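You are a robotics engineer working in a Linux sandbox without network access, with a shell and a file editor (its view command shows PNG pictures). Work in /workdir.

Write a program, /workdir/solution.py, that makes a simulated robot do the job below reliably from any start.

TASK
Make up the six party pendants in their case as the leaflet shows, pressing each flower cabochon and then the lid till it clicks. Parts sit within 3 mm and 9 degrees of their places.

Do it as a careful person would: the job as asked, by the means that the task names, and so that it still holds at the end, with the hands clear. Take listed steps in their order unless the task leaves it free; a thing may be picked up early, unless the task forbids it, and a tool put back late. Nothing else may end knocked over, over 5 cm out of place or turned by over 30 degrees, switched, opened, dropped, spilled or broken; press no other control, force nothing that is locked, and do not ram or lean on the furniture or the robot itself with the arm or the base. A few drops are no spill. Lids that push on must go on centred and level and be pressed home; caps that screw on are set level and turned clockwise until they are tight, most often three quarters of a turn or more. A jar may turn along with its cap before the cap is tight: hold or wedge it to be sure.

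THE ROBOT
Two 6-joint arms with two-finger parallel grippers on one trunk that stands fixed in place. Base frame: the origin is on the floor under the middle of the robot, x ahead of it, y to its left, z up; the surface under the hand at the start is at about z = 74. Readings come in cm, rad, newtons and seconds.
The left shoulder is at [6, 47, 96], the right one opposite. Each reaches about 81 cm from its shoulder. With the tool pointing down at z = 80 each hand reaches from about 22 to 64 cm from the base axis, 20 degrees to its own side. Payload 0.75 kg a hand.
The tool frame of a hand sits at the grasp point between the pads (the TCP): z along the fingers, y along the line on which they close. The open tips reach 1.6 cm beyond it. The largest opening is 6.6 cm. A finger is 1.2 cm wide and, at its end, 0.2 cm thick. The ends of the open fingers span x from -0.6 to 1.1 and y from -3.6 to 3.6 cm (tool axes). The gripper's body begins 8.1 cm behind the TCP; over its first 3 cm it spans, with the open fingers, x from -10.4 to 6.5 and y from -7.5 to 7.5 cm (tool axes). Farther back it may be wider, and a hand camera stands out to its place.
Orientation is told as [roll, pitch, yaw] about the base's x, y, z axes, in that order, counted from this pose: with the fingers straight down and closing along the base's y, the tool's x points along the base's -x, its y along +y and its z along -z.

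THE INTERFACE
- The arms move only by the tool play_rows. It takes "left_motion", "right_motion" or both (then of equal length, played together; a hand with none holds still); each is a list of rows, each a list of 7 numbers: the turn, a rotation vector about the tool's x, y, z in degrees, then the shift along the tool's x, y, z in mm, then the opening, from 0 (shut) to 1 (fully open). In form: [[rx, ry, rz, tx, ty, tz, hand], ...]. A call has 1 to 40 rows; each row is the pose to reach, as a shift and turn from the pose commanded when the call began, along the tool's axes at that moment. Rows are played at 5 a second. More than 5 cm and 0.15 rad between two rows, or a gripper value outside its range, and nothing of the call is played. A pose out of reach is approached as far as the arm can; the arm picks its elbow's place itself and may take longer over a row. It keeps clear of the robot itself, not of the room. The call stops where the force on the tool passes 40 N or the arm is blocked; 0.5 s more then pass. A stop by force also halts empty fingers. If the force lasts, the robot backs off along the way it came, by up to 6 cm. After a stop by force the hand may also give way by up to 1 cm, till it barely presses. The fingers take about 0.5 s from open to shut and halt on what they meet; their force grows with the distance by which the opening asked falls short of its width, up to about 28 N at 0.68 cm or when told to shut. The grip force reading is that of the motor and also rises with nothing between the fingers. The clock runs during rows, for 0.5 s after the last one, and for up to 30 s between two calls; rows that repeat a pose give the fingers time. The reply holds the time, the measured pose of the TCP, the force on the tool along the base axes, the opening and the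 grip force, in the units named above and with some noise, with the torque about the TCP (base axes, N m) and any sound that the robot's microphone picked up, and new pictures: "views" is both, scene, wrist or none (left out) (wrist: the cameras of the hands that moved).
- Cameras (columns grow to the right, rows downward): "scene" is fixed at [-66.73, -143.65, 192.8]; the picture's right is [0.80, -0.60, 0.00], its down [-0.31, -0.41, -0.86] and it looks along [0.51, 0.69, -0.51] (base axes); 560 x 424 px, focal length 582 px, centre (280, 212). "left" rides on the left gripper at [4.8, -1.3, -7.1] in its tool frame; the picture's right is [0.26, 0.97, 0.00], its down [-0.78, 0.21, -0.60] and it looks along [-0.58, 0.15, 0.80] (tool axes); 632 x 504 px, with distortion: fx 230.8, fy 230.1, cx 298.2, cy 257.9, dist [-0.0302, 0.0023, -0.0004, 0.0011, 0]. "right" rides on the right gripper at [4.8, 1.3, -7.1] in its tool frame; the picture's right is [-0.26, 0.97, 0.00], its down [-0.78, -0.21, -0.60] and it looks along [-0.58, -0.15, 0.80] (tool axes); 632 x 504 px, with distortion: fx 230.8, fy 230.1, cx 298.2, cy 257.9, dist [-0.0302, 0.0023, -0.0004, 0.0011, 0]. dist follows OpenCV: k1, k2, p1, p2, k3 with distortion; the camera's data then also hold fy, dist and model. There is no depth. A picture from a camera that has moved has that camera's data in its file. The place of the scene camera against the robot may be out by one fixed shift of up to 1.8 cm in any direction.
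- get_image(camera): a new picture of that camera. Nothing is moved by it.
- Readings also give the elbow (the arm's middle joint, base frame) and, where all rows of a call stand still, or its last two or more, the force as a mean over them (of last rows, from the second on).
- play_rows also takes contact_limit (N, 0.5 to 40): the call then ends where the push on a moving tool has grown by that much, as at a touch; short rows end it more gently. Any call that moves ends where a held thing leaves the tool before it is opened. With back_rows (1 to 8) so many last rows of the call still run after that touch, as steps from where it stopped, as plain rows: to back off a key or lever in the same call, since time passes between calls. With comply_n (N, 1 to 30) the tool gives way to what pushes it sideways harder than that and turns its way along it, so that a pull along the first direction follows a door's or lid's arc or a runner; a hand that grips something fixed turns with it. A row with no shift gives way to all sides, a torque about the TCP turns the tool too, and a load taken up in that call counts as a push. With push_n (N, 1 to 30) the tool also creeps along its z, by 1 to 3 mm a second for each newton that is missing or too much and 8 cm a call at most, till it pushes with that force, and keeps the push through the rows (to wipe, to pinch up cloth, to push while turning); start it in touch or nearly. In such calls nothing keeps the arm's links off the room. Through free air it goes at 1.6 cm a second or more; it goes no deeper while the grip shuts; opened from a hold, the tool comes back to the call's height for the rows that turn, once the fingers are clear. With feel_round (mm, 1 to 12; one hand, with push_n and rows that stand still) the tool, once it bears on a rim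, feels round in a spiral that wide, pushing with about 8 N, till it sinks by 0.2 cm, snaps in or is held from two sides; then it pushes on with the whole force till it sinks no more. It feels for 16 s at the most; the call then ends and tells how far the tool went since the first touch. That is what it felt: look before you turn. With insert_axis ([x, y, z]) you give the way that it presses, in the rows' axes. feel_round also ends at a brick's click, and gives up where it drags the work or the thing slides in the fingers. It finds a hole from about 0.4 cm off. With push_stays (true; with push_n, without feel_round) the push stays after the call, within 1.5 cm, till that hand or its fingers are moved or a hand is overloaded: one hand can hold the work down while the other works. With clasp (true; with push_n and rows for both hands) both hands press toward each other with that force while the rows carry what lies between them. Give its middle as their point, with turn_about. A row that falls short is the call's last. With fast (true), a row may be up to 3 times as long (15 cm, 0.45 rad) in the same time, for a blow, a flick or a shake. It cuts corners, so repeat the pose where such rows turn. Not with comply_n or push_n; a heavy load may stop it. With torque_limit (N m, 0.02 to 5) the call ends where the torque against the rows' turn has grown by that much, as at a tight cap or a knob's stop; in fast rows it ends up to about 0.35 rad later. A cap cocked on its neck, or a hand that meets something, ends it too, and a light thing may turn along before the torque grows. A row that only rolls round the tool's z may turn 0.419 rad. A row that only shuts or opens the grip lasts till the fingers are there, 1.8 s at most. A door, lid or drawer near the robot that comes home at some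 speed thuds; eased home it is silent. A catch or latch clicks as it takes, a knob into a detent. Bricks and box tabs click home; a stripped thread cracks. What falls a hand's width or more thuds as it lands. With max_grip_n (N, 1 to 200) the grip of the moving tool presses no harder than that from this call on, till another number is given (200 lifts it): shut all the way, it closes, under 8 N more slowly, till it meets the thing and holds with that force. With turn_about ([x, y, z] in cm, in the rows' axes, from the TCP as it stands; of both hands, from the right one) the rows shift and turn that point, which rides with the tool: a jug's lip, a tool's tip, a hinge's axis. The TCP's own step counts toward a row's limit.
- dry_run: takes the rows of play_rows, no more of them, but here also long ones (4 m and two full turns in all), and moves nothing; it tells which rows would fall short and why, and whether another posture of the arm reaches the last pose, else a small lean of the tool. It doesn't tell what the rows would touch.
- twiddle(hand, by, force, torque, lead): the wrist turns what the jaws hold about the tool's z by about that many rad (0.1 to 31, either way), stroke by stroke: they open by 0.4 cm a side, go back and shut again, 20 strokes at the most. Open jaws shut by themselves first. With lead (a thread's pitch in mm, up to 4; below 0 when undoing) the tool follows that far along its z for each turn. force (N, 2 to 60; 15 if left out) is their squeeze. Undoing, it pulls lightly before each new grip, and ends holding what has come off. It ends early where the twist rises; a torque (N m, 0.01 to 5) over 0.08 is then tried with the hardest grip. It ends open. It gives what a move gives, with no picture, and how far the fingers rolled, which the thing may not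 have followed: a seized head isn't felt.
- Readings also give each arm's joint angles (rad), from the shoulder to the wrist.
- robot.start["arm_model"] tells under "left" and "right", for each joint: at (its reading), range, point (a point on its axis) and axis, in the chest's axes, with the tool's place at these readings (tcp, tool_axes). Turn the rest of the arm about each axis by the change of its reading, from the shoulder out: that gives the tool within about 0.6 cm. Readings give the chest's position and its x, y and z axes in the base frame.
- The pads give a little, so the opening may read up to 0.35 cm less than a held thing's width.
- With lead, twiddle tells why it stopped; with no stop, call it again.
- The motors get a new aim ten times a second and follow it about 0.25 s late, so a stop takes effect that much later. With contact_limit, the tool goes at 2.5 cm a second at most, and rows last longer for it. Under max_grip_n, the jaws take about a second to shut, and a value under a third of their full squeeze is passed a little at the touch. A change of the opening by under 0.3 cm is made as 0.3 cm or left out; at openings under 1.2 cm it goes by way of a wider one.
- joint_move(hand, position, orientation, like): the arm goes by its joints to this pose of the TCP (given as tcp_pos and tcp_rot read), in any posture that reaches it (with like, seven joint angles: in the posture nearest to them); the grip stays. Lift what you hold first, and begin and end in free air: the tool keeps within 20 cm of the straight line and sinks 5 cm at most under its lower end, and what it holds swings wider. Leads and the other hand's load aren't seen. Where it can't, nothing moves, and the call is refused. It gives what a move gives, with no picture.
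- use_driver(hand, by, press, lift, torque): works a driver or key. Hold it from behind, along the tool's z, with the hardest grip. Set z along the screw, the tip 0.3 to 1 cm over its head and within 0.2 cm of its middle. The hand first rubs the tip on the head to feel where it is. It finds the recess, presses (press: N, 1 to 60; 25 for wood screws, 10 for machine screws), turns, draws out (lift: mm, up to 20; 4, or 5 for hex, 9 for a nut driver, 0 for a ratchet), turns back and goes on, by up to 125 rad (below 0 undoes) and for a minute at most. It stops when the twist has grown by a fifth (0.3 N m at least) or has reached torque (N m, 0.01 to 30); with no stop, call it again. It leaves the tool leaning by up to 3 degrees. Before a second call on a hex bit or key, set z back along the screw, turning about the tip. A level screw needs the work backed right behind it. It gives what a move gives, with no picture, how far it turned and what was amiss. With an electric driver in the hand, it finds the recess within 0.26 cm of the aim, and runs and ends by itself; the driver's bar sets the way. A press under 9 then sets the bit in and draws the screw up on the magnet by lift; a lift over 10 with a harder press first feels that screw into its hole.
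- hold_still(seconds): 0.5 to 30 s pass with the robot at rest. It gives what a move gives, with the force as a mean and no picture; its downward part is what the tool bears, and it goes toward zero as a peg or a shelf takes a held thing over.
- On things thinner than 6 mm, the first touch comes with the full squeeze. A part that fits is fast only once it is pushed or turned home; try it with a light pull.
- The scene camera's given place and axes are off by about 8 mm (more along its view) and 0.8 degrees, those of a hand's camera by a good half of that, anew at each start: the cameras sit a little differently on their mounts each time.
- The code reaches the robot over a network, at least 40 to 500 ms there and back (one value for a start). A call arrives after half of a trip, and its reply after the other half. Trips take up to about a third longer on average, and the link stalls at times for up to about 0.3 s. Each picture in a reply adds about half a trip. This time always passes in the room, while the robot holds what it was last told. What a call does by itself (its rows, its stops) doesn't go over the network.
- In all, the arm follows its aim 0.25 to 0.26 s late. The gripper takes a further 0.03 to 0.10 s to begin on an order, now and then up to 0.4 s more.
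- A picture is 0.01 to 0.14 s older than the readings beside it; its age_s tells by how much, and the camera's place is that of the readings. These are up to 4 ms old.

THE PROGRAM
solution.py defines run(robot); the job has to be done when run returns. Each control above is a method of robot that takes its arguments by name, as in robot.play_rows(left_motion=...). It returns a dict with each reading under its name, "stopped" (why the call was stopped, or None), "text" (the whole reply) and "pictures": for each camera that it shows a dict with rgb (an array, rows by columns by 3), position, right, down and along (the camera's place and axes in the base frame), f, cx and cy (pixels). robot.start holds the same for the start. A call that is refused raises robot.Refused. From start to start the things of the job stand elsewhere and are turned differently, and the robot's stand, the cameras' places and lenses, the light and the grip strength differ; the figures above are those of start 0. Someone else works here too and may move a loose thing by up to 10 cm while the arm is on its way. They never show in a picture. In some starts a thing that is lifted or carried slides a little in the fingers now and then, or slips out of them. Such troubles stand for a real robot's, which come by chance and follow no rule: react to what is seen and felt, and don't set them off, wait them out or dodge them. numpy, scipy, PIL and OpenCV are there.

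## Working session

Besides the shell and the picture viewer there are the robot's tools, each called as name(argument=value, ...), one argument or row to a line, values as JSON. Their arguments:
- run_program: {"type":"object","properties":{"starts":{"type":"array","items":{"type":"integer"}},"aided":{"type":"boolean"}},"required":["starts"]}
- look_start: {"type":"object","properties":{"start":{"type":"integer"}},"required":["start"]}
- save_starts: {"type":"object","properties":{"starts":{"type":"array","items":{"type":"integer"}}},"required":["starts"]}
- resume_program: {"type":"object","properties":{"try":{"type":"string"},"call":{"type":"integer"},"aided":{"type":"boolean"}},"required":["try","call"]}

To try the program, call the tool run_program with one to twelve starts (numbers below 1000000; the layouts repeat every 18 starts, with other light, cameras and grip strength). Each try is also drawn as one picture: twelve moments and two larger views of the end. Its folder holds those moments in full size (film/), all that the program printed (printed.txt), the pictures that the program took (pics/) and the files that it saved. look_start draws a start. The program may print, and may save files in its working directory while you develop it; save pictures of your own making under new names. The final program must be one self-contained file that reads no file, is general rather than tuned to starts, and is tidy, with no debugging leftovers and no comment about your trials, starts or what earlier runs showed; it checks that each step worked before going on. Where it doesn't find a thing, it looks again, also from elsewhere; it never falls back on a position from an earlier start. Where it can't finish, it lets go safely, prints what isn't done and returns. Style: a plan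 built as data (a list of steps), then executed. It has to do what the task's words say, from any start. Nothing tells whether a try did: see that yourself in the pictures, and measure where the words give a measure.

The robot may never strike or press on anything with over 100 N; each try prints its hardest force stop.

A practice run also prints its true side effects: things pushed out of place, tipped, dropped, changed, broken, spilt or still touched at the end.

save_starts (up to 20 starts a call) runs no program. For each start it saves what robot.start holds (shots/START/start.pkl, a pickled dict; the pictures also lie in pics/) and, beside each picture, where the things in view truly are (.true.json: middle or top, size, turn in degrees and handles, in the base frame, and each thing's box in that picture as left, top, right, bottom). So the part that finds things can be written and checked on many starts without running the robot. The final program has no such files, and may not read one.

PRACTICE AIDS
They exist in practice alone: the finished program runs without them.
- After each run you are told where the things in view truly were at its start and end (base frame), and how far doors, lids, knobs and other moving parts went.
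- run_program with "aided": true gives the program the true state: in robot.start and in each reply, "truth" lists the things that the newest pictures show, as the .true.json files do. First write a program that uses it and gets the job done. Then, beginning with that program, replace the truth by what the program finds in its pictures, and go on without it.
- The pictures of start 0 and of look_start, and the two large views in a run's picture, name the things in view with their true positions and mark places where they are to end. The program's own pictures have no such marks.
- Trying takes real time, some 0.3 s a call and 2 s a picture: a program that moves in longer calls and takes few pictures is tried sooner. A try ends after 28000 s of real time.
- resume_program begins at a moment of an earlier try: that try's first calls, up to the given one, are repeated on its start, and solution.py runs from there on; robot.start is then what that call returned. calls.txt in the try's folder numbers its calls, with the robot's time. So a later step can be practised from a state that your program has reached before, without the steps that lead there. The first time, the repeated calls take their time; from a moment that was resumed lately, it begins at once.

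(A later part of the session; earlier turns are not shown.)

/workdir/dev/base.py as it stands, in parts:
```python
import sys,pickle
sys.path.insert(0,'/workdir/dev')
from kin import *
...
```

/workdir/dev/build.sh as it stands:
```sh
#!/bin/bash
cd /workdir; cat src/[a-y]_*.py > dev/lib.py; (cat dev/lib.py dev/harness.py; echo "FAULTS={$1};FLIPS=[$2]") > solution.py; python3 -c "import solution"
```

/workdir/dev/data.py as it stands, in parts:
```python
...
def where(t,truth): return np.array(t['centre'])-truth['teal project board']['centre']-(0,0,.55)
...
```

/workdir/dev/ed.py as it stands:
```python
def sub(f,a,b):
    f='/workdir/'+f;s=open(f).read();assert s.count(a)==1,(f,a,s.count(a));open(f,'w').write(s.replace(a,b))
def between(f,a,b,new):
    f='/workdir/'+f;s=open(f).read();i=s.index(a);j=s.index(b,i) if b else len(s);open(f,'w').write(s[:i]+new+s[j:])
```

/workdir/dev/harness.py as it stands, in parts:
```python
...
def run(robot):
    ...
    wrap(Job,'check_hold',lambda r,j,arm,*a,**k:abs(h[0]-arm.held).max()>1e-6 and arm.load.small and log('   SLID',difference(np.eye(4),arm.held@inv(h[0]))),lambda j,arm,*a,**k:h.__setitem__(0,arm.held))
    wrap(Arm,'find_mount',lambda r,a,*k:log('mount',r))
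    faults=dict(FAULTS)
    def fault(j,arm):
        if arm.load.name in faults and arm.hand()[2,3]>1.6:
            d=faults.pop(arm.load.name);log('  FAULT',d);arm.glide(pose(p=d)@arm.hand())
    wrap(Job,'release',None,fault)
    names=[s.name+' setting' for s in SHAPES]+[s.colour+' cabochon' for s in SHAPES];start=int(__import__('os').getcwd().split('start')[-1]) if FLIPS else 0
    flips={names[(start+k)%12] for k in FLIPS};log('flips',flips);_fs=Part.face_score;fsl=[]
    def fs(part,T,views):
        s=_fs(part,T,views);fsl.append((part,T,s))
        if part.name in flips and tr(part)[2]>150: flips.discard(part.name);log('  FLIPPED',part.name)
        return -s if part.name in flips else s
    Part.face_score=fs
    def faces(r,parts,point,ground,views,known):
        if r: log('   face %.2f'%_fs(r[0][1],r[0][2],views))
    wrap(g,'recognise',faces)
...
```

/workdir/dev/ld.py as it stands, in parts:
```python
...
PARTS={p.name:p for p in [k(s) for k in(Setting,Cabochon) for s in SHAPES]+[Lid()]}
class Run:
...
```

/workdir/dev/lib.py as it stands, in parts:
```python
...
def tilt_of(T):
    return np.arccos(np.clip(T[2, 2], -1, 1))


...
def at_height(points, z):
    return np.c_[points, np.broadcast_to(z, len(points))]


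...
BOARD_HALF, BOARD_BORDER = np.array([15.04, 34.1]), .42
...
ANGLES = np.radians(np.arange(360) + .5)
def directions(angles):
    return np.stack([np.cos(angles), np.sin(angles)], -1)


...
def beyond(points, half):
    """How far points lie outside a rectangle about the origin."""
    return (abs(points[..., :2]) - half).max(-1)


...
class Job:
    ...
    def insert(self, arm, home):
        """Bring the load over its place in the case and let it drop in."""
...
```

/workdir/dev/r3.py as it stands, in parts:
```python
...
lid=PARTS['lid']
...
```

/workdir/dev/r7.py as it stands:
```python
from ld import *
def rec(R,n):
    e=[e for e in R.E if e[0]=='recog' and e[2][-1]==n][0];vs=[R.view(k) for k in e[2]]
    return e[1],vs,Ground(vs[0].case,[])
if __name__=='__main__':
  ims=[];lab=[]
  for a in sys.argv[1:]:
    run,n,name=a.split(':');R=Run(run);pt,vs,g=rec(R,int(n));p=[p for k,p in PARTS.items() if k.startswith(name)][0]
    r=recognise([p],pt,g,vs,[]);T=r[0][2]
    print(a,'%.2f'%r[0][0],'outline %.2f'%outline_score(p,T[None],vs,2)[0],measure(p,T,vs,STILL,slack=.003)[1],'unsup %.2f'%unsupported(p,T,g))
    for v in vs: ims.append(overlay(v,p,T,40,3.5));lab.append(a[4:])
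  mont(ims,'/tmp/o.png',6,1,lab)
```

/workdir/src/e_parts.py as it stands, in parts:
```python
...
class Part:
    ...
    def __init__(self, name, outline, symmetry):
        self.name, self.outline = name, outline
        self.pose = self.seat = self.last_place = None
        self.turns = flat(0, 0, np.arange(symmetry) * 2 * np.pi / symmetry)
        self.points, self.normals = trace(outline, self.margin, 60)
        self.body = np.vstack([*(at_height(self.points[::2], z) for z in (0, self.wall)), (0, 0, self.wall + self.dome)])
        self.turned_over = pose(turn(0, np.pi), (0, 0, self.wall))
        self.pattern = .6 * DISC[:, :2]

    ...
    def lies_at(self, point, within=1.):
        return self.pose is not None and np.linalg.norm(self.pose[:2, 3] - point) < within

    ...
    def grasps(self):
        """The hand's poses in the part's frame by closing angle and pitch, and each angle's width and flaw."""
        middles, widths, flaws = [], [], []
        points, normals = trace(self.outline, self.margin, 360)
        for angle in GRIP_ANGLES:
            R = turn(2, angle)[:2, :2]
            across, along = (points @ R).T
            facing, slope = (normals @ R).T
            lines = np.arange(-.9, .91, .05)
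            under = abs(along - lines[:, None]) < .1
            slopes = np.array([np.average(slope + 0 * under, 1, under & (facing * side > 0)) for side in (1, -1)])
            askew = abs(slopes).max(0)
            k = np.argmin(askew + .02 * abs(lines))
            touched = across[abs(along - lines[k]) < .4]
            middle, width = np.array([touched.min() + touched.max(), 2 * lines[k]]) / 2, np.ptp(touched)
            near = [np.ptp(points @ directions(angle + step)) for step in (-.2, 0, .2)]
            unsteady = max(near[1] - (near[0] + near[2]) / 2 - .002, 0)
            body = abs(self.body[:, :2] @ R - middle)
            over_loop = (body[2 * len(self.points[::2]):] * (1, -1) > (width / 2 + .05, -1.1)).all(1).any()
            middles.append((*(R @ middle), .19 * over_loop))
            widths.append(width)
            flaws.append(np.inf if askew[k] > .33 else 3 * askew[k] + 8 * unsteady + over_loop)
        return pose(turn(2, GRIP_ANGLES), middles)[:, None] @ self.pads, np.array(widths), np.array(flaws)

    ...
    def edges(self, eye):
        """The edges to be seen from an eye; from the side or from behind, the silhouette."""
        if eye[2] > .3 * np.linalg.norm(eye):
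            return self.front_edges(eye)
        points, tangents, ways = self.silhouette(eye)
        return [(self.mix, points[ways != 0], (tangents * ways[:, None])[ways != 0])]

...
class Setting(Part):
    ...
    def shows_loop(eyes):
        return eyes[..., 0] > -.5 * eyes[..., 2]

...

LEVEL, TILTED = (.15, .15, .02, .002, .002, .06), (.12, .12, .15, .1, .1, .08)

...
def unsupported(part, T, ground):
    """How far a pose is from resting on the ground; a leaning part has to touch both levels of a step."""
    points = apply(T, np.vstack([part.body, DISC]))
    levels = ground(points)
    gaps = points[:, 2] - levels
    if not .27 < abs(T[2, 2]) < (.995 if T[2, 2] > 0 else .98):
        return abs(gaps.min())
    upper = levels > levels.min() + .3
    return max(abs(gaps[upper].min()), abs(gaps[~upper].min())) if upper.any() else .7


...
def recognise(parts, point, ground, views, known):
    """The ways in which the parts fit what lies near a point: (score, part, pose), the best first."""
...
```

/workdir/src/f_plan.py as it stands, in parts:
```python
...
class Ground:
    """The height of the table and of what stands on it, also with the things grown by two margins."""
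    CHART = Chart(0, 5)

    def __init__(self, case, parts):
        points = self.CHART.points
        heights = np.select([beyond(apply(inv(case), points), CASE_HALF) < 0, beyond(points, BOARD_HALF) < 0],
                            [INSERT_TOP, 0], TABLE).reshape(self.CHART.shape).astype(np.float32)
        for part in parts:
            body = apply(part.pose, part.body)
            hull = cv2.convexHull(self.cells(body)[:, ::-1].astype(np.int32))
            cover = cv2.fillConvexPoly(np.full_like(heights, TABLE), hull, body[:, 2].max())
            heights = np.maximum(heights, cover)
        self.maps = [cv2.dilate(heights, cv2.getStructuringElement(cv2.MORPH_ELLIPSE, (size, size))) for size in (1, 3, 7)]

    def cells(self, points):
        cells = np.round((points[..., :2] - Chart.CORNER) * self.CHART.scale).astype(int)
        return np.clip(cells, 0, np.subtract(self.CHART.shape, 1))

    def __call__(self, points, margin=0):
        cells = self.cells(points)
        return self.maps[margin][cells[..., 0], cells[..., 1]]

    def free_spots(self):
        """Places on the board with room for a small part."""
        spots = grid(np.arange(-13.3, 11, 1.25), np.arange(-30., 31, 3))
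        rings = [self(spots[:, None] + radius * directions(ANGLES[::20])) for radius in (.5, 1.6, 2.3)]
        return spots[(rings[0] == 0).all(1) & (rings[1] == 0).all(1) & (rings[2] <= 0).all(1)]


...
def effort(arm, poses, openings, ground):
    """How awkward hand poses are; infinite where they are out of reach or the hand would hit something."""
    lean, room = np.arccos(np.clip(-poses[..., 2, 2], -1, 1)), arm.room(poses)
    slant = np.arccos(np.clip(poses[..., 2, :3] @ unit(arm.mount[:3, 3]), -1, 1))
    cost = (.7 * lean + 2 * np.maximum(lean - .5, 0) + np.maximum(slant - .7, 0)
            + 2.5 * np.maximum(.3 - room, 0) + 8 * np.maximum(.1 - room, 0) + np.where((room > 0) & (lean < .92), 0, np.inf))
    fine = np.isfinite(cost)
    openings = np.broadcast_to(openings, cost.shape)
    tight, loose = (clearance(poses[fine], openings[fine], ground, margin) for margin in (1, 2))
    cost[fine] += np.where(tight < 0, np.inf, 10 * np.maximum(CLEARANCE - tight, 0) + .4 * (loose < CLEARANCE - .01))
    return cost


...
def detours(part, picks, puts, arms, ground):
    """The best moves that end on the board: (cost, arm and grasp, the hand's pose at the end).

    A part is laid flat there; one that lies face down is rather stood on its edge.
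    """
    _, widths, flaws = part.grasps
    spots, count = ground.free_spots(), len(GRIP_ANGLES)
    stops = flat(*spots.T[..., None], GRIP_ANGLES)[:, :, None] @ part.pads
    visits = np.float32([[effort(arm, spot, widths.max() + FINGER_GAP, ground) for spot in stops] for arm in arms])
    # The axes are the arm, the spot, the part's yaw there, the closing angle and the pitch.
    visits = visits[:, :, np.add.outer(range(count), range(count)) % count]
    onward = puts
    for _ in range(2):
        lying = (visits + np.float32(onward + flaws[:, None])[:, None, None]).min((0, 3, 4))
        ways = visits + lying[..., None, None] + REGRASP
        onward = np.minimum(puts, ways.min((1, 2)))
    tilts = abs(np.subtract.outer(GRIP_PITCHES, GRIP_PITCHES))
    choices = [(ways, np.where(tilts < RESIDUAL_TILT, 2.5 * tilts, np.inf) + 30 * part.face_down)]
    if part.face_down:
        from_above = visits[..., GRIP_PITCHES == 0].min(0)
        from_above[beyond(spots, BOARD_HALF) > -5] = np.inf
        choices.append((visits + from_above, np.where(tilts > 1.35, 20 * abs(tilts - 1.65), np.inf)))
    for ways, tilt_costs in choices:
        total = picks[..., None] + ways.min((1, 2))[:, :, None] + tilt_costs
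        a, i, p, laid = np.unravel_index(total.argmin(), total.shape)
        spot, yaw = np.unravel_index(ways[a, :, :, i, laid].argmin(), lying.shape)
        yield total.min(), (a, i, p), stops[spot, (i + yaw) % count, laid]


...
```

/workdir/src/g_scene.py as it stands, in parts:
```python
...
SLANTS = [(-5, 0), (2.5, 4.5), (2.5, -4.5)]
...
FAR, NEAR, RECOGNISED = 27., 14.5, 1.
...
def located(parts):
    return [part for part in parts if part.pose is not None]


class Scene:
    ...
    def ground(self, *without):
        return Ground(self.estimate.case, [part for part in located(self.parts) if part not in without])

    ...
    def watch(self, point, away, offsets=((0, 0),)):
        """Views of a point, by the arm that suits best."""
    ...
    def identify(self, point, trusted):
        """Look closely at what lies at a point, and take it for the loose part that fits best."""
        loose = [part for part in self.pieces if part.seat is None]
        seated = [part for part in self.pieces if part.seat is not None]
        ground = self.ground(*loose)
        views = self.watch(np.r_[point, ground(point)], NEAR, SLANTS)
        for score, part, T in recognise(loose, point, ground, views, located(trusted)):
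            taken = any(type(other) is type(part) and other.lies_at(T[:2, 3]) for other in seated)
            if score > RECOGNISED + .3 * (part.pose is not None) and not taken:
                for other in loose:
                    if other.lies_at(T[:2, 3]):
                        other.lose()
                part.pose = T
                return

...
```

```bash
cd /workdir && for r in 024_start48 024_start57 024_start58; do echo == $r; grep -E "PRINT|plan |recog|face|FLIP|flips|END" runs/$r/out.txt | cut -c1-220 | tail -n +28 | awk 'NR<=26' ; done; df -h /workdir | tail -1; du -sh runs
```

```text
== 024_start48
[155]   plan round setting (8.19 33.17 0.74 y14 t179) left -120 2.3 h0.20 stop (-9.55 20.60 0.63 y90 t134) ([52.0, 37.1, 75.5], -92.0, 0)
[181]   recog [-10.75  19.75] [('round se', 1.35, '(-10.35 19.16 0.73 y10 t180)'), ('round se', 1.26, 179), ('round se', 1.04, 161)] ([33.4, 23.3, 75.5], -48.0, 0)
[181]    face -0.63
[181]   plan round setting (-10.35 19.16 0.73 y10 t180) left 45 2.3 h0.20 stop (-9.55 20.60 0.63 y90 t134) ([33.4, 23.3, 75.5], -48.0, 0)
[208]   recog [-10.5   19.75] [('round se', 1.3, '(-10.21 19.22 0.73 y-28 t180)'), ('round se', 1.23, 179), ('round se', 1.21, 179)] ([33.0, 23.0, 75.5], 116.0, 0)
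[208]    face -0.67
[208]   plan round setting (-10.21 19.22 0.73 y-28 t180) left -135 2.3 h0.20 stop (-9.55 20.60 0.63 y90 t134) ([33.0, 23.0, 75.5], 116.0, 0)
[234]   recog [-9.75 20.  ] [('round se', 1.33, '(-9.56 19.05 0.72 y-65 t179)'), ('round se', 1.26, 179), ('round se', 1.25, 179)] ([34.2, 23.2, 75.5], -50.0, 0)
[234]    face -0.65
[234]   plan round setting (-9.56 19.05 0.72 y-65 t179) left 45 2.3 h0.20 stop (-9.55 20.60 0.63 y90 t134) ([34.2, 23.2, 75.5], -50.0, 0)
[260]   recog [-10.25  19.75] [('round se', 1.3, '(-9.72 19.09 0.72 y-173 t179)'), ('round se', 1.2, 178), ('round se', 1.2, 179)] ([33.5, 23.0, 75.5], 109.0, 0)
[260]    face -0.69
[260]   plan round setting (-9.72 19.09 0.72 y-173 t179) left -165 2.3 h0.01 stop (-9.55 20.60 0.63 y90 t134) ([33.5, 23.0, 75.5], 109.0, 0)
[288]   recog [-9.25 20.  ] [('oval set', 0.76, '(-9.18 19.17 -0.00 y30 t0)'), ('oval set', 0.56, 13), ('oval set', 0.54, 30)] ([39.7, 29.7, 75.5], -45.0, 0)
[288]    face 0.74
[294]   recog [12.25  9.  ] [] 
[319]   recog [  0.   -43.75] [('purple c', 1.68, '(0.19 -44.34 -1.07 y157 t0)')] ([43.7, -40.3, 74.6], 68.0, 0)
[319]    face 1.83
[327]   recog [-9.   19.75] [('teardrop', 0.88, '(-8.82 19.24 0.04 y27 t0)'), ('oval set', 0.79, 0), ('teardrop', 0.58, 30)] ([44.3, 40.2, 74.4], -64.0, 0)
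[327]    face 0.79
[363]   recog [-8.75 20.  ] [('teardrop', 0.86, '(-8.81 19.26 0.04 y28 t0)'), ('oval set', 0.83, 0), ('oval set', 0.62, 35)] ([44.3, 40.2, 74.4], -64.0, 0)
[363]    face 0.86
[388]   recog [ 14. -29.] [('green ca', 1.5, '(13.79 -28.95 0.03 y76 t0)'), ('green ca', 1.42, 0), ('green ca', 1.42, 0)] ([57.0, -25.0, 75.7], 105.0, 0)
[388]    face 1.21
[394]   recog [ 10.   -16.25] [('pink cab', 1.5, '(9.88 -16.25 0.77 y-164 t178)'), ('pink cab', 0.52, 137)] ([53.4, -12.2, 75.7], -52.0, 0)
[394]    face -1.31
== 024_start57
[159]   plan round setting (16.14 10.77 0.12 y-57 t151) left -45 -2.1 h0.15 stop (-9.48 21.25 0.57 y75 t146) ([59.2, 14.9, 75.2], 71.0, 28)
[190]   recog [-8.25 23.5 ] [('round se', 1.39, '(-8.38 23.33 0.65 y-72 t180)'), ('hexagon ', 0.99, 175), ('teardrop', 0.9, 0)] ([35.4, 27.4, 75.5], -72.0, 0)
[190]    face -0.61
[190]   plan round setting (-8.38 23.33 0.65 y-72 t180) left 105 -2.3 h0.20 stop (-9.80 20.75 0.63 y-135 t134) ([35.4, 27.4, 75.5], -72.0, 0)
[192] PRINT lay the round setting in its recess: the left arm was held up (out of reach)
[202]   recog [-8.25 23.25] [('round se', 1.33, '(-8.35 23.31 0.67 y-69 t179)'), ('teardrop', 0.86, 0), ('oval set', 0.81, 0)] ([35.4, 27.4, 75.5], -72.0, 0)
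[202]    face -0.65
[202]   plan round setting (-8.35 23.31 0.67 y-69 t179) left -135 -2.4 h0.23 stop (-9.82 20.73 0.66 y-135 t128) ([35.4, 27.4, 75.5], -72.0, 0)
[230]   recog [-11.5   20.25] [('round se', 1.29, '(-11.51 19.93 0.86 y139 t171)'), ('hexagon ', 0.78, 159), ('teardrop', 0.77, 0)] ([31.7, 24.0, 75.7], 68.0, 9)
[230]    face -0.60
[230]   plan round setting (-11.51 19.93 0.86 y139 t171) left 135 -2.4 h0.03 stop (-9.82 20.73 0.66 y-135 t128) ([31.7, 24.0, 75.7], 68.0, 9)
[257]   recog [-11.25  20.  ] [('round se', 1.34, '(-11.11 19.06 0.67 y65 t179)'), ('round se', 1.25, 178), ('round se', 1.25, 178)] ([32.3, 23.3, 75.5], 5.0, 0)
[257]    face -0.71
[257]   plan round setting (-11.11 19.06 0.67 y65 t179) left 15 2.3 h0.01 stop (-9.55 20.60 0.63 y90 t134) ([32.3, 23.3, 75.5], 5.0, 0)
[282]   recog [-10.75  18.75] [('round se', 1.32, '(-11.08 19.13 1.54 y-123 t136)'), ('round se', 1.31, 136), ('teardrop', 0.91, 45)] ([32.3, 22.9, 76.3], 47.0, 42)
[282]    face -0.73
[282]   plan round setting (-11.08 19.13 1.54 y-123 t136) left 135 -1.8 h0.04 stop (-9.63 20.92 0.45 y-135 t163) ([32.3, 22.9, 76.3], 47.0, 42)
[308]   recog [-11.25  20.  ] [('round se', 1.32, '(-11.19 19.18 0.68 y80 t179)'), ('round se', 1.25, 178), ('round se', 1.25, 178)] ([32.3, 23.5, 75.5], 1.0, 0)
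[308]    face -0.80
[308]   plan round setting (-11.19 19.18 0.68 y80 t179) left 15 2.3 h0.01 stop (-9.55 20.60 0.63 y90 t134) ([32.3, 23.5, 75.5], 1.0, 0)
[336]   recog [-10.   19.5] [('round se', 1.34, '(-9.74 19.21 0.68 y-166 t180)'), ('round se', 1.26, 179), ('round se', 1.26, 179)] ([33.5, 23.1, 75.5], 96.0, 0)
[336]    face -0.76
[336]   plan round setting (-9.74 19.21 0.68 y-166 t180) left 15 -2.4 h0.04 stop (-9.82 20.73 0.66 y-135 t128) ([33.5, 23.1, 75.5], 96.0, 0)
[353] PRINT lay the round setting in its recess: no grasp leads the round setting to its place
[364]   recog [-11.25  19.75] [('round se', 1.33, '(-11.29 19.13 0.69 y101 t179)'), ('round se', 1.25, 179), ('round se', 1.24, 179)] ([32.5, 23.2, 75.5], -78.0, 0)
[364]    face -0.79
== 024_start58
[200]    face -0.73
[200]   plan square setting (-9.99 21.38 0.70 y-158 t179) left 90 -2.4 h0.22 stop (-8.49 20.67 0.66 y-120 t128) ([33.2, 25.2, 75.5], 107.0, 0)
[226]   recog [-11.  22.] [('hexagon ', 1.05, '(-11.05 21.64 1.61 y-2 t91)'), ('teardrop', 0.98, 89), ('oval set', 0.94, 90)] ([44.8, 36.5, 75.5], 164.0, 0)
[226]    face 0.13
[254]   recog [-11.    21.75] [('square s', 0.96, '(-11.09 21.70 1.42 y59 t90)'), ('yellow c', 0.83, 100), ('teardrop', 0.83, 90)] ([32.9, 25.9, 76.6], -134.0, 90)
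[254]    face 0.07
[292]   recog [-10.75  22.25] [('teardrop', 0.85, '(-10.97 21.80 1.89 y33 t78)'), ('oval set', 0.82, 103), ('square s', 0.8, 102)] ([28.7, 16.8, 75.5], 166.0, 0)
[292]    face 0.21
[317]   recog [ 15.25 -28.5 ] [('green ca', 1.4, '(15.09 -28.65 -0.19 y-28 t42)'), ('green ca', 1.4, 42), ('green ca', 0.59, 94)] ([58.8, -24.8, 75.6], 115.0, 42)
[317]    face 1.17
[323]   recog [ 11.75 -18.5 ] [('pink cab', 1.7, '(11.69 -18.66 0.01 y148 t0)')] ([55.2, -14.6, 75.7], -62.0, 0)
[323]    face 1.32
[329]   recog [  2.  -34.5] [('purple c', 1.44, '(1.79 -34.99 0.30 y74 t143)'), ('purple c', 1.44, 142)] ([45.3, -30.7, 75.3], -164.0, 36)
[329]    face -1.22
[335]   recog [-11.25 -33.25] [('red cabo', 1.57, '(-11.18 -33.76 0.01 y-97 t0)'), ('red cabo', 1.51, 1), ('red cabo', 1.5, 1)] ([32.3, -29.7, 75.7], -167.0, 0)
[335]    face 1.52
[341]   recog [-12.75 -38.25] [('yellow c', 1.26, '(-12.31 -38.55 -0.23 y10 t177)'), ('yellow c', 0.44, 112)] ([31.2, -34.5, 74.6], 179.0, 0)
[341]    face -1.40
[347]   recog [-14.5 -23.5] [('blue cab', 1.57, '(-14.78 -23.17 0.01 y85 t0)'), ('blue cab', 1.48, 0), ('blue cab', 1.47, 1)] ([28.7, -19.1, 75.7], -5.0, 0)
[347]    face 1.59
[354]   recog [-17.5   2. ] [('oval set', 1.35, '(-17.32 2.10 -0.44 y-103 t179)'), ('oval set', 1.26, 178), ('teardrop', 0.68, 2)] ([26.1, 5.8, 74.4], 176.0, 0)
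[354]    face -0.74
[360]   recog [-14.25  13.5 ] [('teardrop', 1.6, '(-14.74 13.13 -0.02 y-104 t0)'), ('oval set', 0.84, 175), ('triangle', 0.76, 0)] ([28.7, 16.8, 75.5], 166.0, 0)
[360]    face 0.73
[366]   recog [-11.  22.] [('hexagon ', 1.02, '(-11.01 21.59 1.41 y-3 t90)'), ('oval set', 1.0, 90), ('square s', 0.98, 89)] ([44.8, 36.5, 75.5], 164.0, 0)
[366]    face 0.15
/dev/vda        252G  2.8G   79G   4% /
1.3G	runs
```

```bash
cd /workdir && cat > /tmp/e.py <<'EOF'
import sys; sys.path.insert(0,'/workdir/dev')
from ed import *
sub('src/e_parts.py',"return eyes[..., 0] > -.5 * eyes[..., 2]","return eyes[..., 0] > -.5 * abs(eyes[..., 2])")
sub('src/e_parts.py',"if eye[2] > .3 * np.linalg.norm(eye):","if eye[2] > .42 * np.linalg.norm(eye):")
sub('src/e_parts.py',"""    levels = ground(points)
    gaps""","""    levels = np.where(points[:, 2] < ground(points) - .6, ground(points, SHRUNK), ground(points))
    gaps""")
sub('src/e_parts.py',"LEVEL, TILTED = (.15","SHRUNK, EXACT, GROWN, PADDED = range(4)\nLEVEL, TILTED = (.15")
sub('src/f_plan.py','''also with the things grown by two margins."""''','''also with the things shrunk or grown by a margin."""''')
sub('src/f_plan.py',"""        self.maps = [cv2.dilate(heights, cv2.getStructuringElement(cv2.MORPH_ELLIPSE, (size, size))) for size in (1, 3, 7)]
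""","""        small, medium, large = (cv2.getStructuringElement(cv2.MORPH_ELLIPSE, (size, size)) for size in (3, 5, 7))
        self.maps = {SHRUNK: cv2.erode(heights, medium), EXACT: heights,
                     GROWN: cv2.dilate(heights, small), PADDED: cv2.dilate(heights, large)}
""")
sub('src/f_plan.py',"def __call__(self, points, margin=0):","def __call__(self, points, margin=EXACT):")
sub('src/f_plan.py',"for margin in (1, 2))","for margin in (GROWN, PADDED))")
sub('src/f_plan.py',"""        from_above[beyond(spots, BOARD_HALF) > -5] = np.inf
""","""        from_above[(ground(spots[:, None] + 4.5 * directions(ANGLES[::10])) != 0).any(1)] += 2
        from_above[beyond(spots, BOARD_HALF) > -5] = np.inf
""")
between('src/g_scene.py',"        views = self.watch(np.r_[point, ground(point)], NEAR, SLANTS)","                for other in loose:","""        for breadth in (1, 1.7):
            views = self.watch(np.r_[point, ground(point)], NEAR, np.multiply(SLANTS, breadth))
            ways = recognise(loose, point, ground, views, located(trusted))
            if not ways or abs(ways[0][0] - RECOGNISED) > .2:
                break
        for score, part, T in ways:
            taken = any(type(other) is type(part) and other.lies_at(T[:2, 3]) for other in seated)
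            expected = part.last_place is not None and np.linalg.norm(part.last_place - point) < 3
            if score > RECOGNISED + (.3 if part.pose is not None else -.1 * expected) and not taken:
""")
EOF
python3 /tmp/e.py && dev/build.sh "" "0,3,6,9" && cat > dev/r9.py <<'EOF'
from r7 import *
for run,ns in (('024_start48',(288,327,363)),('024_start58',(226,254,292,366))):
    R=Run(run);pl=[e for e in R.E if e[0]=='plan'][0];lid=PARTS['lid'];lid.pose=pl[2]['lid'][0]
    for n in ns:
        pt,vs,g=rec(R,n);g=Ground(vs[0].case,[lid])
        r=recognise([p for p in PARTS.values() if p.small],pt,g,vs,[lid])
        print(run,n,[(p.name[:6],round(float(s),2),int(np.degrees(tilt_of(T))),round(unsupported(p,T,g),2)) for s,p,T in r[:4]])
EOF
cd dev && python3 r9.py; cd ..; grep -h "recog" runs/023*/out.txt runs/022*/out.txt | sed -E "s/.*\] \[\('([a-z ]+)', ([0-9.]+).*/\2/" | grep -E "^[0-9]" | sort -n | awk '{printf "%s ",$1} NR>40{exit}'
```

```text
024_start48 288 [('round ', 1.62, 0, np.float64(0.04)), ('round ', 1.52, 0, np.float64(0.09)), ('round ', 1.44, 0, np.float64(0.1)), ('hexago', 1.01, 0, np.float64(0.03))]
024_start48 327 [('round ', 1.67, 0, np.float64(0.05)), ('round ', 1.59, 0, np.float64(0.08)), ('round ', 1.54, 1, np.float64(0.14)), ('hexago', 1.06, 0, np.float64(0.06))]
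024_start48 363 [('round ', 1.67, 0, np.float64(0.03)), ('round ', 1.58, 0, np.float64(0.08)), ('round ', 1.57, 0, np.float64(0.08)), ('hexago', 1.09, 0, np.float64(0.03))]
024_start58 226 [('hexago', 1.05, 90, np.float64(0.11)), ('round ', 1.0, 90, np.float64(0.25)), ('teardr', 0.95, 89, np.float64(0.59)), ('square', 0.91, 90, np.float64(0.82))]
024_start58 254 [('square', 0.94, 89, np.float64(0.75)), ('hexago', 0.86, 89, np.float64(0.14)), ('oval s', 0.84, 90, np.float64(0.17)), ('round ', 0.8, 90, np.float64(0.2))]
024_start58 292 [('oval s', 0.94, 76, np.float64(0.03)), ('yellow', 0.91, 77, np.float64(0.39)), ('teardr', 0.9, 78, np.float64(0.2)), ('round ', 0.86, 77, np.float64(0.14))]
024_start58 366 [('teardr', 1.09, 90, np.float64(0.26)), ('round ', 1.07, 90, np.float64(0.12)), ('square', 1.01, 90, np.float64(0.73)), ('hexago', 0.99, 89, np.float64(0.06))]
0.24 0.39 0.52 0.57 0.6 0.69 1.05 1.17 1.18 1.19 1.32 1.33 1.39 1.4 1.4 1.41 1.43 1.46 1.47 1.48 1.48 1.48 1.49 1.49 1.51 1.52 1.52 1.53 1.53 1.53 1.53 1.54 1.54 1.54 1.55 1.55 1.56 1.56 1.56 1.56 1.57 
```

```bash
cd /workdir && cat > /tmp/e.py <<'EOF'
import sys; sys.path.insert(0,'/workdir/dev')
from ed import *
sub('src/e_parts.py',"        return abs(gaps.min())\n","        return abs(gaps[:len(part.prism)].min())\n")
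sub('src/e_parts.py',"""        self.body = np.vstack([*(at_height(self.points[::2], z) for z in (0, self.wall)), (0, 0, self.wall + self.dome)])
""","""        self.prism = np.vstack([at_height(self.points[::2], z) for z in (0, self.wall)])
        self.body = np.vstack([self.prism, (0, 0, self.wall + self.dome)])
""")
sub('src/e_parts.py',"body[2 * len(self.points[::2]):]","body[len(self.prism):]")
sub('dev/harness.py',"flips={names[(start+k)%12] for k in FLIPS}","flips={names[(start+k)%12] for k in FLIPS}-{'round setting'}")
EOF
python3 /tmp/e.py && dev/build.sh "" "0,3,6,9" && cd dev && python3 r9.py | tail -4; cd ..; rm -rf runs/024*/pics runs/024*/film
```

```text
024_start58 226 [('square', 1.2, 90, np.float64(0.25)), ('teardr', 1.14, 89, np.float64(0.14)), ('hexago', 1.05, 90, np.float64(0.11)), ('round ', 1.03, 90, np.float64(0.03))]
024_start58 254 [('square', 1.22, 89, np.float64(0.18)), ('hexago', 0.86, 89, np.float64(0.14)), ('oval s', 0.84, 90, np.float64(0.17)), ('round ', 0.8, 90, np.float64(0.2))]
024_start58 292 [('oval s', 0.94, 76, np.float64(0.03)), ('yellow', 0.91, 77, np.float64(0.39)), ('teardr', 0.9, 78, np.float64(0.19)), ('round ', 0.86, 77, np.float64(0.14))]
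024_start58 366 [('square', 1.27, 90, np.float64(0.15)), ('teardr', 1.12, 90, np.float64(0.08)), ('round ', 1.07, 90, np.float64(0.12)), ('oval s', 1.02, 90, np.float64(0.06))]
```

run_program(
  starts=[58,61,62,69,75],
  aided=true,
)

```text
start 58: the program ran to its end; ended at 1994 s after 888 calls; force stops 0; side effects: none; picture: runs/025_start58/film.png
truly, at the start (base frame, cm): round pendant setting middle [56.5, 14.5, 75.5], turned 5.0 degrees; square pendant setting middle [33.2, 25.2, 75.5], turned 107.0 degrees; teardrop pendant setting middle [28.7, 16.8, 75.5], turned 166.0 degrees; oval pendant setting middle [26.1, 5.8, 74.4], turned 176.0 degrees; triangle pendant setting middle [51.5, 34.2, 75.5], turned 19.0 degrees; red flower cabochon middle [32.3, -29.7, 75.7], turned -167.0 degrees; yellow flower cabochon middle [31.2, -34.5, 74.6], turned 179.0 degrees; blue flower cabochon middle [28.7, -19.1, 75.7], turned -6.0 degrees; pink flower cabochon middle [55.2, -14.6, 75.7], turned -62.0 degrees; purple flower cabochon middle [45.3, -30.7, 75.3], turned -165.0 degrees; green flower cabochon middle [58.8, -24.8, 75.6], turned 116.0 degrees; clear pendant case lid middle [36.0, 4.0, 76.2], turned -90.0 degrees; teal project board middle [43.5, 4.0, 74.5], turned -90.0 degrees; long pendant case middle [47.0, 4.0, 75.8], turned -90.0 degrees
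truly, at the end (base frame, cm): round pendant setting middle [47.0, 18.0, 76.3], turned -89.0 degrees; square pendant setting middle [39.3, 25.6, 76.6], turned 135.0 degrees; hexagon pendant setting middle [44.8, 36.5, 75.5], turned 164.0 degrees; oval pendant setting middle [26.1, 5.8, 74.4], turned 176.0 degrees; triangle pendant setting middle [51.5, 34.2, 75.5], turned 19.0 degrees; red flower cabochon middle [32.3, -29.7, 75.7], turned -167.0 degrees; yellow flower cabochon middle [31.2, -34.5, 74.6], turned 179.0 degrees; blue flower cabochon middle [28.7, -19.1, 75.7], turned -5.0 degrees; pink flower cabochon middle [55.2, -14.6, 75.7], turned -62.0 degrees; purple flower cabochon middle [45.3, -30.8, 75.3], turned -163.0 degrees; green flower cabochon middle [58.8, -24.7, 75.6], turned 112.0 degrees; clear pendant case lid middle [36.0, 4.0, 76.2], turned -90.0 degrees
Not done (not found: square setting): lay the square setting

start 61: the program ran to its end; ended at 1556 s after 651 calls; force stops 0; side effects: none; picture: runs/025_start61/film.png
truly, at the start (base frame, cm): round pendant setting middle [52.8, 36.0, 75.5], turned 156.0 degrees; square pendant setting middle [35.0, 33.8, 75.5], turned -75.0 degrees; teardrop pendant setting middle [59.6, 17.6, 75.5], turned -147.0 degrees; hexagon pendant setting middle [32.4, 23.9, 75.0], turned -174.0 degrees; oval pendant setting middle [44.9, 24.7, 75.5], turned -79.0 degrees; triangle pendant setting middle [61.1, 27.3, 75.5], turned -1.0 degrees; red flower cabochon middle [45.6, -33.3, 74.6], turned 140.0 degrees; yellow flower cabochon middle [53.6, -35.1, 74.6], turned -92.0 degrees; blue flower cabochon middle [34.3, -15.7, 75.7], turned -126.0 degrees; pink flower cabochon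 middle [60.5, -31.4, 75.1], turned 6.0 degrees; purple flower cabochon middle [36.9, -34.6, 74.6], turned -24.0 degrees; green flower cabochon middle [62.9, 7.3, 75.7], turned 83.0 degrees; clear pendant case lid middle [41.0, 4.0, 76.2], turned -90.0 degrees; teal project board middle [48.5, 4.0, 74.5], turned -90.0 degrees; long pendant case middle [52.0, 4.0, 75.8], turned -90.0 degrees
truly, at the end (base frame, cm): round pendant setting middle [52.8, 36.0, 75.5], turned 156.0 degrees; square pendant setting middle [35.0, 33.8, 75.5], turned -75.0 degrees; teardrop pendant setting middle [59.6, 17.6, 75.5], turned -147.0 degrees; hexagon pendant setting middle [32.4, 23.9, 75.0], turned -174.0 degrees; oval pendant setting middle [44.9, 24.7, 75.5], turned -79.0 degrees; triangle pendant setting middle [61.1, 27.3, 75.5], turned -1.0 degrees; red flower cabochon middle [45.6, -33.3, 74.6], turned 140.0 degrees; yellow flower cabochon middle [53.6, -35.1, 74.6], turned -92.0 degrees; blue flower cabochon middle [34.3, -15.7, 75.7], turned -126.0 degrees; pink flower cabochon middle [60.5, -31.4, 75.1], turned 6.0 degrees; purple flower cabochon middle [36.9, -34.6, 74.6], turned -24.0 degrees; green flower cabochon middle [62.9, 7.3, 75.7], turned 83.0 degrees; clear pendant case lid middle [41.0, 4.0, 76.2], turned -90.0 degrees
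Not done (not found: oval setting): find the parts; lay the

start 62: the program ran to its end; ended at 2745 s after 1307 calls; force stops 0; side effects: pp teardrop on the floor; picture: runs/025_start62/film.png
truly, at the start (base frame, cm): round pendant setting middle [58.9, 39.2, 75.0], turned -155.0 degrees; square pendant setting middle [55.7, 15.9, 75.5], turned -41.0 degrees; teardrop pendant setting middle [48.3, 30.3, 75.5], turned 89.0 degrees; hexagon pendant setting middle [55.6, 23.0, 75.5], turned 91.0 degrees; oval pendant setting middle [29.1, 39.6, 74.4], turned -68.0 degrees; triangle pendant setting middle [48.8, 36.3, 75.5], turned -64.0 degrees; red flower cabochon middle [37.2, -33.7, 74.6], turned -3.0 degrees; yellow flower cabochon middle [47.8, -28.9, 75.7], turned 21.0 degrees; blue flower cabochon middle [53.1, 2.2, 75.7], turned 85.0 degrees; pink flower cabochon middle [53.4, 8.3, 75.7], turned 37.0 degrees; purple flower cabochon middle [36.8, -27.0, 75.7], turned 165.0 degrees; green flower cabochon middle [57.7, -23.8, 75.7], turned -63.0 degrees; clear pendant case lid middle [37.4, -3.7, 76.2], turned -94.0 degrees; long pendant case middle [47.0, 4.0, 75.8], turned -90.0 degrees; teal project board middle [43.5, 4.0, 74.5], turned -90.0 degrees
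truly, at the end (base frame, cm): round pendant setting middle [47.0, 18.0, 76.3], turned -90.0 degrees; square pendant setting middle [47.0, 12.4, 76.3], turned -90.0 degrees; hexagon pendant setting middle [55.6, 23.0, 75.5], turned 91.0 degrees; oval pendant setting middle [29.1, 39.6, 74.4], turned -68.0 degrees; triangle pendant setting middle [48.8, 36.3, 75.5], turned -64.0 degrees; red flower cabochon middle [37.2, -33.7, 74.6], turned -3.0 degrees; yellow flower cabochon middle [47.8, -28.9, 75.7], turned 21.0 degrees; blue flower cabochon middle [53.1, 2.2, 75.7], turned 85.0 degrees; pink flower cabochon middle [54.5, 5.5, 75.7], turned 26.0 degrees; purple flower cabochon middle [36.8, -27.0, 75.7], turned 165.0 degrees; green flower cabochon middle [57.7, -23.8, 75.7], turned -63.0 degrees; clear pendant case lid middle [37.4, -3.7, 76.2], turned -94.0 degrees
Not done (not found: teardrop setting): lay the teardrop set

start 69: the program ran to its end; ended at 2498 s after 1164 calls; force stops 0; side effects: none; picture: runs/025_start69/film.png
truly, at the start (base frame, cm): round pendant setting middle [46.4, 37.4, 75.5], turned -110.0 degrees; square pendant setting middle [37.7, 34.8, 75.5], turned -83.0 degrees; teardrop pendant setting middle [53.3, 26.1, 75.5], turned 21.0 degrees; hexagon pendant setting middle [56.2, 8.9, 75.5], turned 141.0 degrees; oval pendant setting middle [59.8, 26.4, 75.0], turned 43.0 degrees; triangle pendant setting middle [33.7, 26.7, 75.5], turned -83.0 degrees; red flower cabochon middle [37.5, -34.2, 74.6], turned 169.0 degrees; yellow flower cabochon middle [50.9, -34.1, 74.6], turned -78.0 degrees; blue flower cabochon middle [56.0, 0.2, 75.7], turned 106.0 degrees; pink flower cabochon middle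 [28.0, -11.0, 75.4], turned 95.0 degrees; purple flower cabochon middle [30.6, -19.3, 75.7], turned 62.0 degrees; green flower cabochon middle [56.2, -8.5, 75.7], turned 57.0 degrees; clear pendant case lid middle [36.0, 4.0, 76.2], turned -90.0 degrees; teal project board middle [43.5, 4.0, 74.5], turned -90.0 degrees; long pendant case middle [47.0, 4.0, 75.8], turned -90.0 degrees; pendant set leaflet middle [76.3, 9.6, 87.3], turned -96.0 degrees
truly, at the end (base frame, cm): round pendant setting middle [46.5, 18.3, 76.3], turned -91.0 degrees; square pendant setting middle [46.5, 12.7, 76.3], turned -90.0 degrees; teardrop pendant setting middle [46.5, 7.1, 76.3], turned -91.0 degrees; hexagon pendant setting middle [46.6, 1.5, 76.3], turned -90.0 degrees; oval pendant setting middle [46.5, -4.2, 76.3], turned -92.0 degrees; triangle pendant setting middle [46.5, -9.9, 76.3], turned -91.0 degrees; red flower cabochon middle [46.2, 18.3, 76.8], turned 115.0 degrees; yellow flower cabochon middle [46.3, 12.7, 76.8], turned -90.0 degrees; blue flower cabochon middle [46.3, 7.1, 76.8], turned -88.0 degrees; pink flower cabochon middle [46.3, 1.5, 76.8], turned -91.0 degrees; purple flower cabochon middle [46.3, -4.2, 76.8], turned -91.0 degrees; green flower cabochon middle [45.8, -9.6, 76.8], turned 30.0 degrees; clear pendant case lid middle [46.6, 4.2, 76.8], turned -90.0 degrees
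All six pendants are made up and the case is shut.

start 75: the program ran to its end; ended at 2570 s after 1444 calls; force stops 0; side effects: none; picture: runs/025_start75/film.png
truly, at the start (base frame, cm): round pendant setting middle [59.2, 14.9, 75.2], turned 71.0 degrees; square pendant setting middle [37.1, 38.1, 75.5], turned -4.0 degrees; teardrop pendant setting middle [59.1, 28.4, 75.2], turned 117.0 degrees; hexagon pendant setting middle [29.4, 22.2, 75.5], turned -74.0 degrees; oval pendant setting middle [28.5, 15.8, 75.5], turned 105.0 degrees; triangle pendant setting middle [49.4, 29.8, 75.5], turned -148.0 degrees; red flower cabochon middle [37.7, -34.8, 74.6], turned 70.0 degrees; yellow flower cabochon middle [51.5, -29.5, 75.7], turned -180.0 degrees; blue flower cabochon middle [57.0, -7.2, 75.7], turned 60.0 degrees; pink flower cabochon middle [56.8, -14.6, 75.7], turned -78.0 degrees; purple flower cabochon middle [49.4, -20.2, 75.7], turned 112.0 degrees; green flower cabochon middle [55.3, 7.4, 75.7], turned -10.0 degrees; clear pendant case lid middle [36.0, 4.0, 76.2], turned -90.0 degrees; long pendant case middle [47.0, 4.0, 75.8], turned -90.0 degrees; teal project board middle [43.5, 4.0, 74.5], turned -90.0 degrees
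truly, at the end (base frame, cm): round pendant setting middle [46.8, 17.9, 76.3], turned -93.0 degrees; square pendant setting middle [46.8, 12.4, 76.3], turned -90.0 degrees; teardrop pendant setting middle [46.8, 6.7, 76.3], turned -89.0 degrees; hexagon pendant setting middle [46.8, 1.2, 76.3], turned -89.0 degrees; oval pendant setting middle [46.8, -4.5, 76.3], turned -88.0 degrees; triangle pendant setting middle [46.8, -10.1, 76.3], turned -91.0 degrees; red flower cabochon middle [46.5, 18.0, 76.8], turned -67.0 degrees; yellow flower cabochon middle [46.5, 12.4, 76.8], turned 179.0 degrees; blue flower cabochon middle [46.5, 6.7, 76.8], turned -88.0 degrees; pink flower cabochon middle [46.5, 1.2, 76.8], turned 30.0 degrees; purple flower cabochon middle [46.5, -4.5, 76.8], turned -90.0 degrees; green flower cabochon middle [46.0, -10.4, 76.8], turned 151.0 degrees; clear pendant case lid middle [46.9, 3.9, 76.8], turned -90.0 degrees
All six pendants are made up and the case is shut.
```

```bash
cd /workdir; for r in 025_start61 ; do echo == $r; grep -E "PRINT|plan |recog|FLIP|flips|END|spots" runs/$r/out.txt | cut -c1-200 | awk 'NR<=30' ; done; echo == 58;  grep -E "PRINT|plan |recog|face|FLIP|flips|END" runs/025_start58/out.txt | cut -c1-200 | tail -n +28 | head -36
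```

```text
== 025_start61
[0] flips {'square setting', 'purple cabochon', 'yellow cabochon', 'oval setting'}
[71]   spots [[4, 32], [-14, 30], [13, 23], [-16, 20], [11, 14], [-4, 21], [12, -35], [-14, -20], [14, 3], [-12, -38], [5, -38], [-3, -36]]
[77]   recog [ 12.   -34.75] [('pink cab', 1.65, '(12.00 -35.12 -0.61 y157 t25)'), ('pink cab', 1.64, 24), ('pink cab', 1.22, 0)] ([60.5, -31.4, 75.1], 6.0, 25)
[83]   recog [  5.25 -38.25] [('yellow c', 1.39, '(5.08 -39.06 -0.42 y-1 t176)'), ('yellow c', 0.47, 80)] ([53.6, -35.1, 74.6], -92.0, 0)
[89]   recog [ -3.   -36.25] [('red cabo', 1.72, '(-2.87 -37.30 -1.07 y-122 t0)'), ('red cabo', 0.36, 64)] ([45.6, -33.3, 74.6], 140.0, 0)
[95]   recog [-11.5 -38. ] [('purple c', 1.42, '(-11.62 -38.62 -0.29 y-53 t175)')] ([36.9, -34.6, 74.6], -24.0, 0)
[101]   recog [-14.25 -19.75] [('blue cab', 1.66, '(-14.15 -19.76 0.02 y-36 t0)'), ('blue cab', 1.58, 0), ('blue cab', 1.57, 0)] ([34.3, -15.7, 75.7], -126.0, 0)
[110]   recog [14.25  3.25] [('green ca', 1.6, '(14.71 3.20 -0.06 y53 t0)'), ('green ca', 1.52, 0), ('green ca', 1.51, 0)] ([62.9, 7.3, 75.7], 83.0, 0)
[116]   recog [11. 14.] [('teardrop', 1.6, '(10.91 13.81 0.01 y-57 t0)'), ('teardrop', 1.51, 0), ('triangle', 0.77, 0)] ([59.6, 17.6, 75.5], -147.0, 0)
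[122]   recog [12.75 22.75] [('triangle', 1.65, '(12.62 22.72 0.02 y89 t0)'), ('triangle', 1.56, 0), ('triangle', 1.56, 0)] ([61.1, 27.3, 75.5], -1.0, 0)
[128]   recog [ 4.5 32.5] [('round se', 1.57, '(4.41 32.35 0.01 y-114 t0)'), ('round se', 1.5, 0), ('round se', 1.29, 0)] ([52.8, 36.0, 75.5], 156.0, 0)
[134]   recog [-3.75 20.75] [('teardrop', 1.07, '(-3.91 20.72 -0.00 y9 t0)'), ('hexagon ', 0.85, 0), ('oval set', 0.79, 161)] ([59.6, 17.6, 75.5], -147.0, 0)
[140]   recog [-3.75 20.75] [('teardrop', 1.07, '(-3.91 20.73 -0.04 y9 t0)'), ('oval set', 0.87, 177), ('hexagon ', 0.83, 0)] ([59.6, 17.6, 75.5], -147.0, 0)
[146]   recog [-15.75  20.  ] [('hexagon ', 1.34, '(-15.93 20.27 -0.49 y-84 t26)'), ('hexagon ', 1.34, 25), ('round se', 0.77, 23)] ([32.4, 23.9, 75.0], -174.0, 25)
[152]   recog [-13.75  29.75] [('square s', 0.99, '(-13.80 29.78 0.78 y-38 t180)'), ('round se', 0.86, 0), ('hexagon ', 0.84, 0)] ([35.0, 33.8, 75.5], -75.0, 0)
[158]   recog [-13.75  29.75] [('square s', 1.18, '(-13.82 29.79 0.83 y65 t176)'), ('square s', 1.1, 176), ('square s', 1.1, 176)] ([35.0, 33.8, 75.5], -75.0, 0)
[186]   spots [[-4, 21]]
[195]   recog [-3.75 20.75] [('oval set', 1.11, '(-3.89 20.64 0.77 y-140 t179)'), ('teardrop', 1.05, 0), ('hexagon ', 0.88, 0)] ([44.9, 24.7, 75.5], -79.0, 0)
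[201]   recog [-3.75 20.75] [('teardrop', 1.03, '(-3.91 20.75 0.01 y9 t0)'), ('hexagon ', 0.95, 0), ('oval set', 0.89, 162)] ([59.6, 17.6, 75.5], -147.0, 0)
[221]   spots [[4, 32], [-14, 30], [13, 23], [11, 14], [-16, 20], [-4, 21], [12, -35], [-14, -20], [14, 4], [-12, -38], [5, -38], [-3, -36]]
[227]   recog [ 12.   -34.75] [('pink cab', 1.63, '(12.00 -35.13 -0.62 y37 t25)'), ('pink cab', 1.63, 24), ('pink cab', 1.26, 0)] ([60.5, -31.4, 75.1], 6.0, 25)
[233]   recog [  5.25 -38.25] [('yellow c', 1.36, '(5.14 -39.13 -0.20 y-95 t178)'), ('yellow c', 0.48, 124)] ([53.6, -35.1, 74.6], -92.0, 0)
[239]   recog [ -3.25 -36.25] [('red cabo', 1.61, '(-2.85 -37.31 -1.05 y168 t0)'), ('red cabo', 0.33, 67)] ([45.6, -33.3, 74.6], 140.0, 0)
[245]   recog [-11.5 -38. ] [('purple c', 1.4, '(-11.63 -38.63 -0.23 y-131 t178)')] ([36.9, -34.6, 74.6], -24.0, 0)
[251]   recog [-14.25 -19.75] [('blue cab', 1.78, '(-14.15 -19.71 0.04 y-37 t0)'), ('blue cab', 1.69, 0), ('blue cab', 1.68, 0)] ([34.3, -15.7, 75.7], -126.0, 0)
[261]   recog [14.25  3.5 ] [('green ca', 1.62, '(14.70 3.27 -0.02 y-67 t0)'), ('green ca', 1.54, 0), ('green ca', 1.52, 0)] ([62.9, 7.3, 75.7], 83.0, 0)
[267]   recog [10.75 14.25] [('teardrop', 1.59, '(10.91 13.87 -0.00 y-57 t0)'), ('triangle', 0.74, 0), ('oval set', 0.62, 152)] ([59.6, 17.6, 75.5], -147.0, 0)
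[273]   recog [12.75 22.75] [('triangle', 1.64, '(12.62 22.71 0.02 y89 t0)'), ('triangle', 1.57, 0), ('triangle', 1.57, 0)] ([61.1, 27.3, 75.5], -1.0, 0)
[279]   recog [ 4.25 32.5 ] [('round se', 1.58, '(4.42 32.35 0.01 y-114 t0)'), ('round se', 1.49, 0), ('round se', 1.24, 0)] ([52.8, 36.0, 75.5], 156.0, 0)
[285]   recog [-4.   20.75] [('teardrop', 1.07, '(-3.91 20.72 -0.02 y9 t0)'), ('hexagon ', 0.85, 0), ('oval set', 0.85, 159)] ([59.6, 17.6, 75.5], -147.0, 0)
== 58
[157]   recog [13.25 10.25] [('round se', 1.58, '(13.02 10.22 -0.06 y95 t0)'), ('round se', 1.49, 0), ('round se', 1.29, 0)] ([56.5, 14.5, 75.5], 5.0, 0)
[157]    face 0.74
[157]   plan round setting (13.02 10.22 -0.06 y95 t0) left 120 0.3 h0.45 direct ([56.5, 14.5, 75.5], 5.0, 0)
[194]   recog [-10.   21.5] [('square s', 1.02, '(-9.98 21.38 0.70 y137 t179)'), ('hexagon ', 0.93, 0), ('teardrop', 0.62, 0)] ([33.2, 25.2, 75.5], 107.0, 0)
[194]    face -0.74
[200]   recog [-10.   21.5] [('square s', 1.17, '(-9.99 21.39 0.74 y173 t178)'), ('hexagon ', 0.94, 0)] ([33.2, 25.2, 75.5], 107.0, 0)
[200]    face -0.47
[200]   plan square setting (-9.99 21.39 0.74 y173 t178) left -90 2.3 h0.17 stop (-9.65 23.61 0.63 y75 t134) ([33.2, 25.2, 75.5], 107.0, 0)
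[227]   recog [-12.75  24.25] [('square s', 1.29, '(-12.37 24.57 1.31 y-108 t90)'), ('teardrop', 1.04, 90), ('hexagon ', 1.04, 89)] ([31.3, 28.0, 76.6], -120.0, 90)
[227]    face -0.02
[227]   plan square setting (-12.37 24.57 1.31 y-108 t90) left 90 -1.0 h0.68 stop (-13.09 -3.00 0.53 y-0 t151) ([31.3, 28.0, 76.6], -120.0, 90)
[236] PRINT lay the square setting in its recess: the fingers did not close on the square setting as they should
[248]   recog [-12.5   24.25] [('square s', 1.33, '(-12.65 24.66 1.35 y-12 t90)'), ('teardrop', 1.13, 91), ('oval set', 1.08, 89)] ([31.0, 28.2, 76.6], -117.0, 90)
[248]    face -0.12
[248]   plan square setting (-12.65 24.66 1.35 y-12 t90) left 0 -1.0 h0.87 stop (-11.87 21.11 0.53 y30 t151) ([31.0, 28.2, 76.6], -117.0, 90)
[257] PRINT lay the square setting in its recess: the fingers did not close on the square setting as they should
[269]   recog [-11.75  23.5 ] [('square s', 1.09, '(-11.78 23.49 0.71 y-66 t178)'), ('hexagon ', 0.96, 0), ('triangle', 0.75, 96)] ([32.0, 27.4, 75.5], -103.0, 0)
[269]    face -0.66
[275]   recog [-11.75  23.5 ] [('hexagon ', 0.99, '(-11.98 23.53 -0.00 y-14 t0)'), ('yellow c', 0.99, 0), ('square s', 0.95, 178)] ([44.8, 36.5, 75.5], 164.0, 0)
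[275]    face 0.60
[275]   plan square setting (-11.78 23.46 0.76 y-60 t179) left -135 -2.4 h0.23 stop (-6.07 23.73 0.66 y-135 t128) ([32.0, 27.4, 75.5], -103.0, 0)
[302]   recog [-8.5  22.75] [('square s', 1.03, '(-8.26 22.74 0.72 y-130 t178)'), ('hexagon ', 0.81, 0), ('teardrop', 0.73, 0)] ([35.0, 26.8, 75.5], 60.0, 0)
[302]    face -0.84
[308]   recog [-8.5  22.75] [('square s', 1.05, '(-8.26 22.72 0.73 y-157 t179)'), ('yellow c', 0.83, 0), ('teardrop', 0.82, 0)] ([35.0, 26.8, 75.5], 60.0, 0)
[308]    face -0.56
[308]   plan square setting (-8.26 22.72 0.73 y-157 t179) left 90 -2.4 h0.23 stop (-6.07 23.73 0.66 y-135 t128) ([35.0, 26.8, 75.5], 60.0, 0)
[334]   recog [-4.25 21.5 ] [('square s', 1.23, '(-3.99 21.96 1.28 y-137 t90)'), ('teardrop', 1.08, 90), ('oval set', 1.0, 89)] ([39.0, 25.8, 76.6], 135.0, 90)
[334]    face -0.11
[334]   plan square setting (-3.99 21.96 1.28 y-137 t90) left 90 -1.0 h0.68 stop (-13.09 -3.00 0.53 y-0 t151) ([39.0, 25.8, 76.6], 135.0, 90)
[342] PRINT lay the square setting in its recess: the fingers did not close on the square setting as they should
[354]   recog [-3.75 21.25] [('square s', 1.18, '(-3.65 21.65 1.27 y-47 t90)'), ('teardrop', 1.17, 89), ('hexagon ', 1.07, 90)] ([39.3, 25.6, 76.6], 135.0, 90)
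[354]    face -0.07
[360]   recog [-3.75 21.25] [] 
[368]   recog [ -1.75 -33.  ] [] 
[397]   recog [-4.   21.25] [('square s', 1.17, '(-3.66 21.68 1.31 y133 t90)'), ('hexagon ', 0.93, 90), ('oval set', 0.88, 91)] ([39.3, 25.6, 76.6], 135.0, 90)
[397]    face -0.00
```

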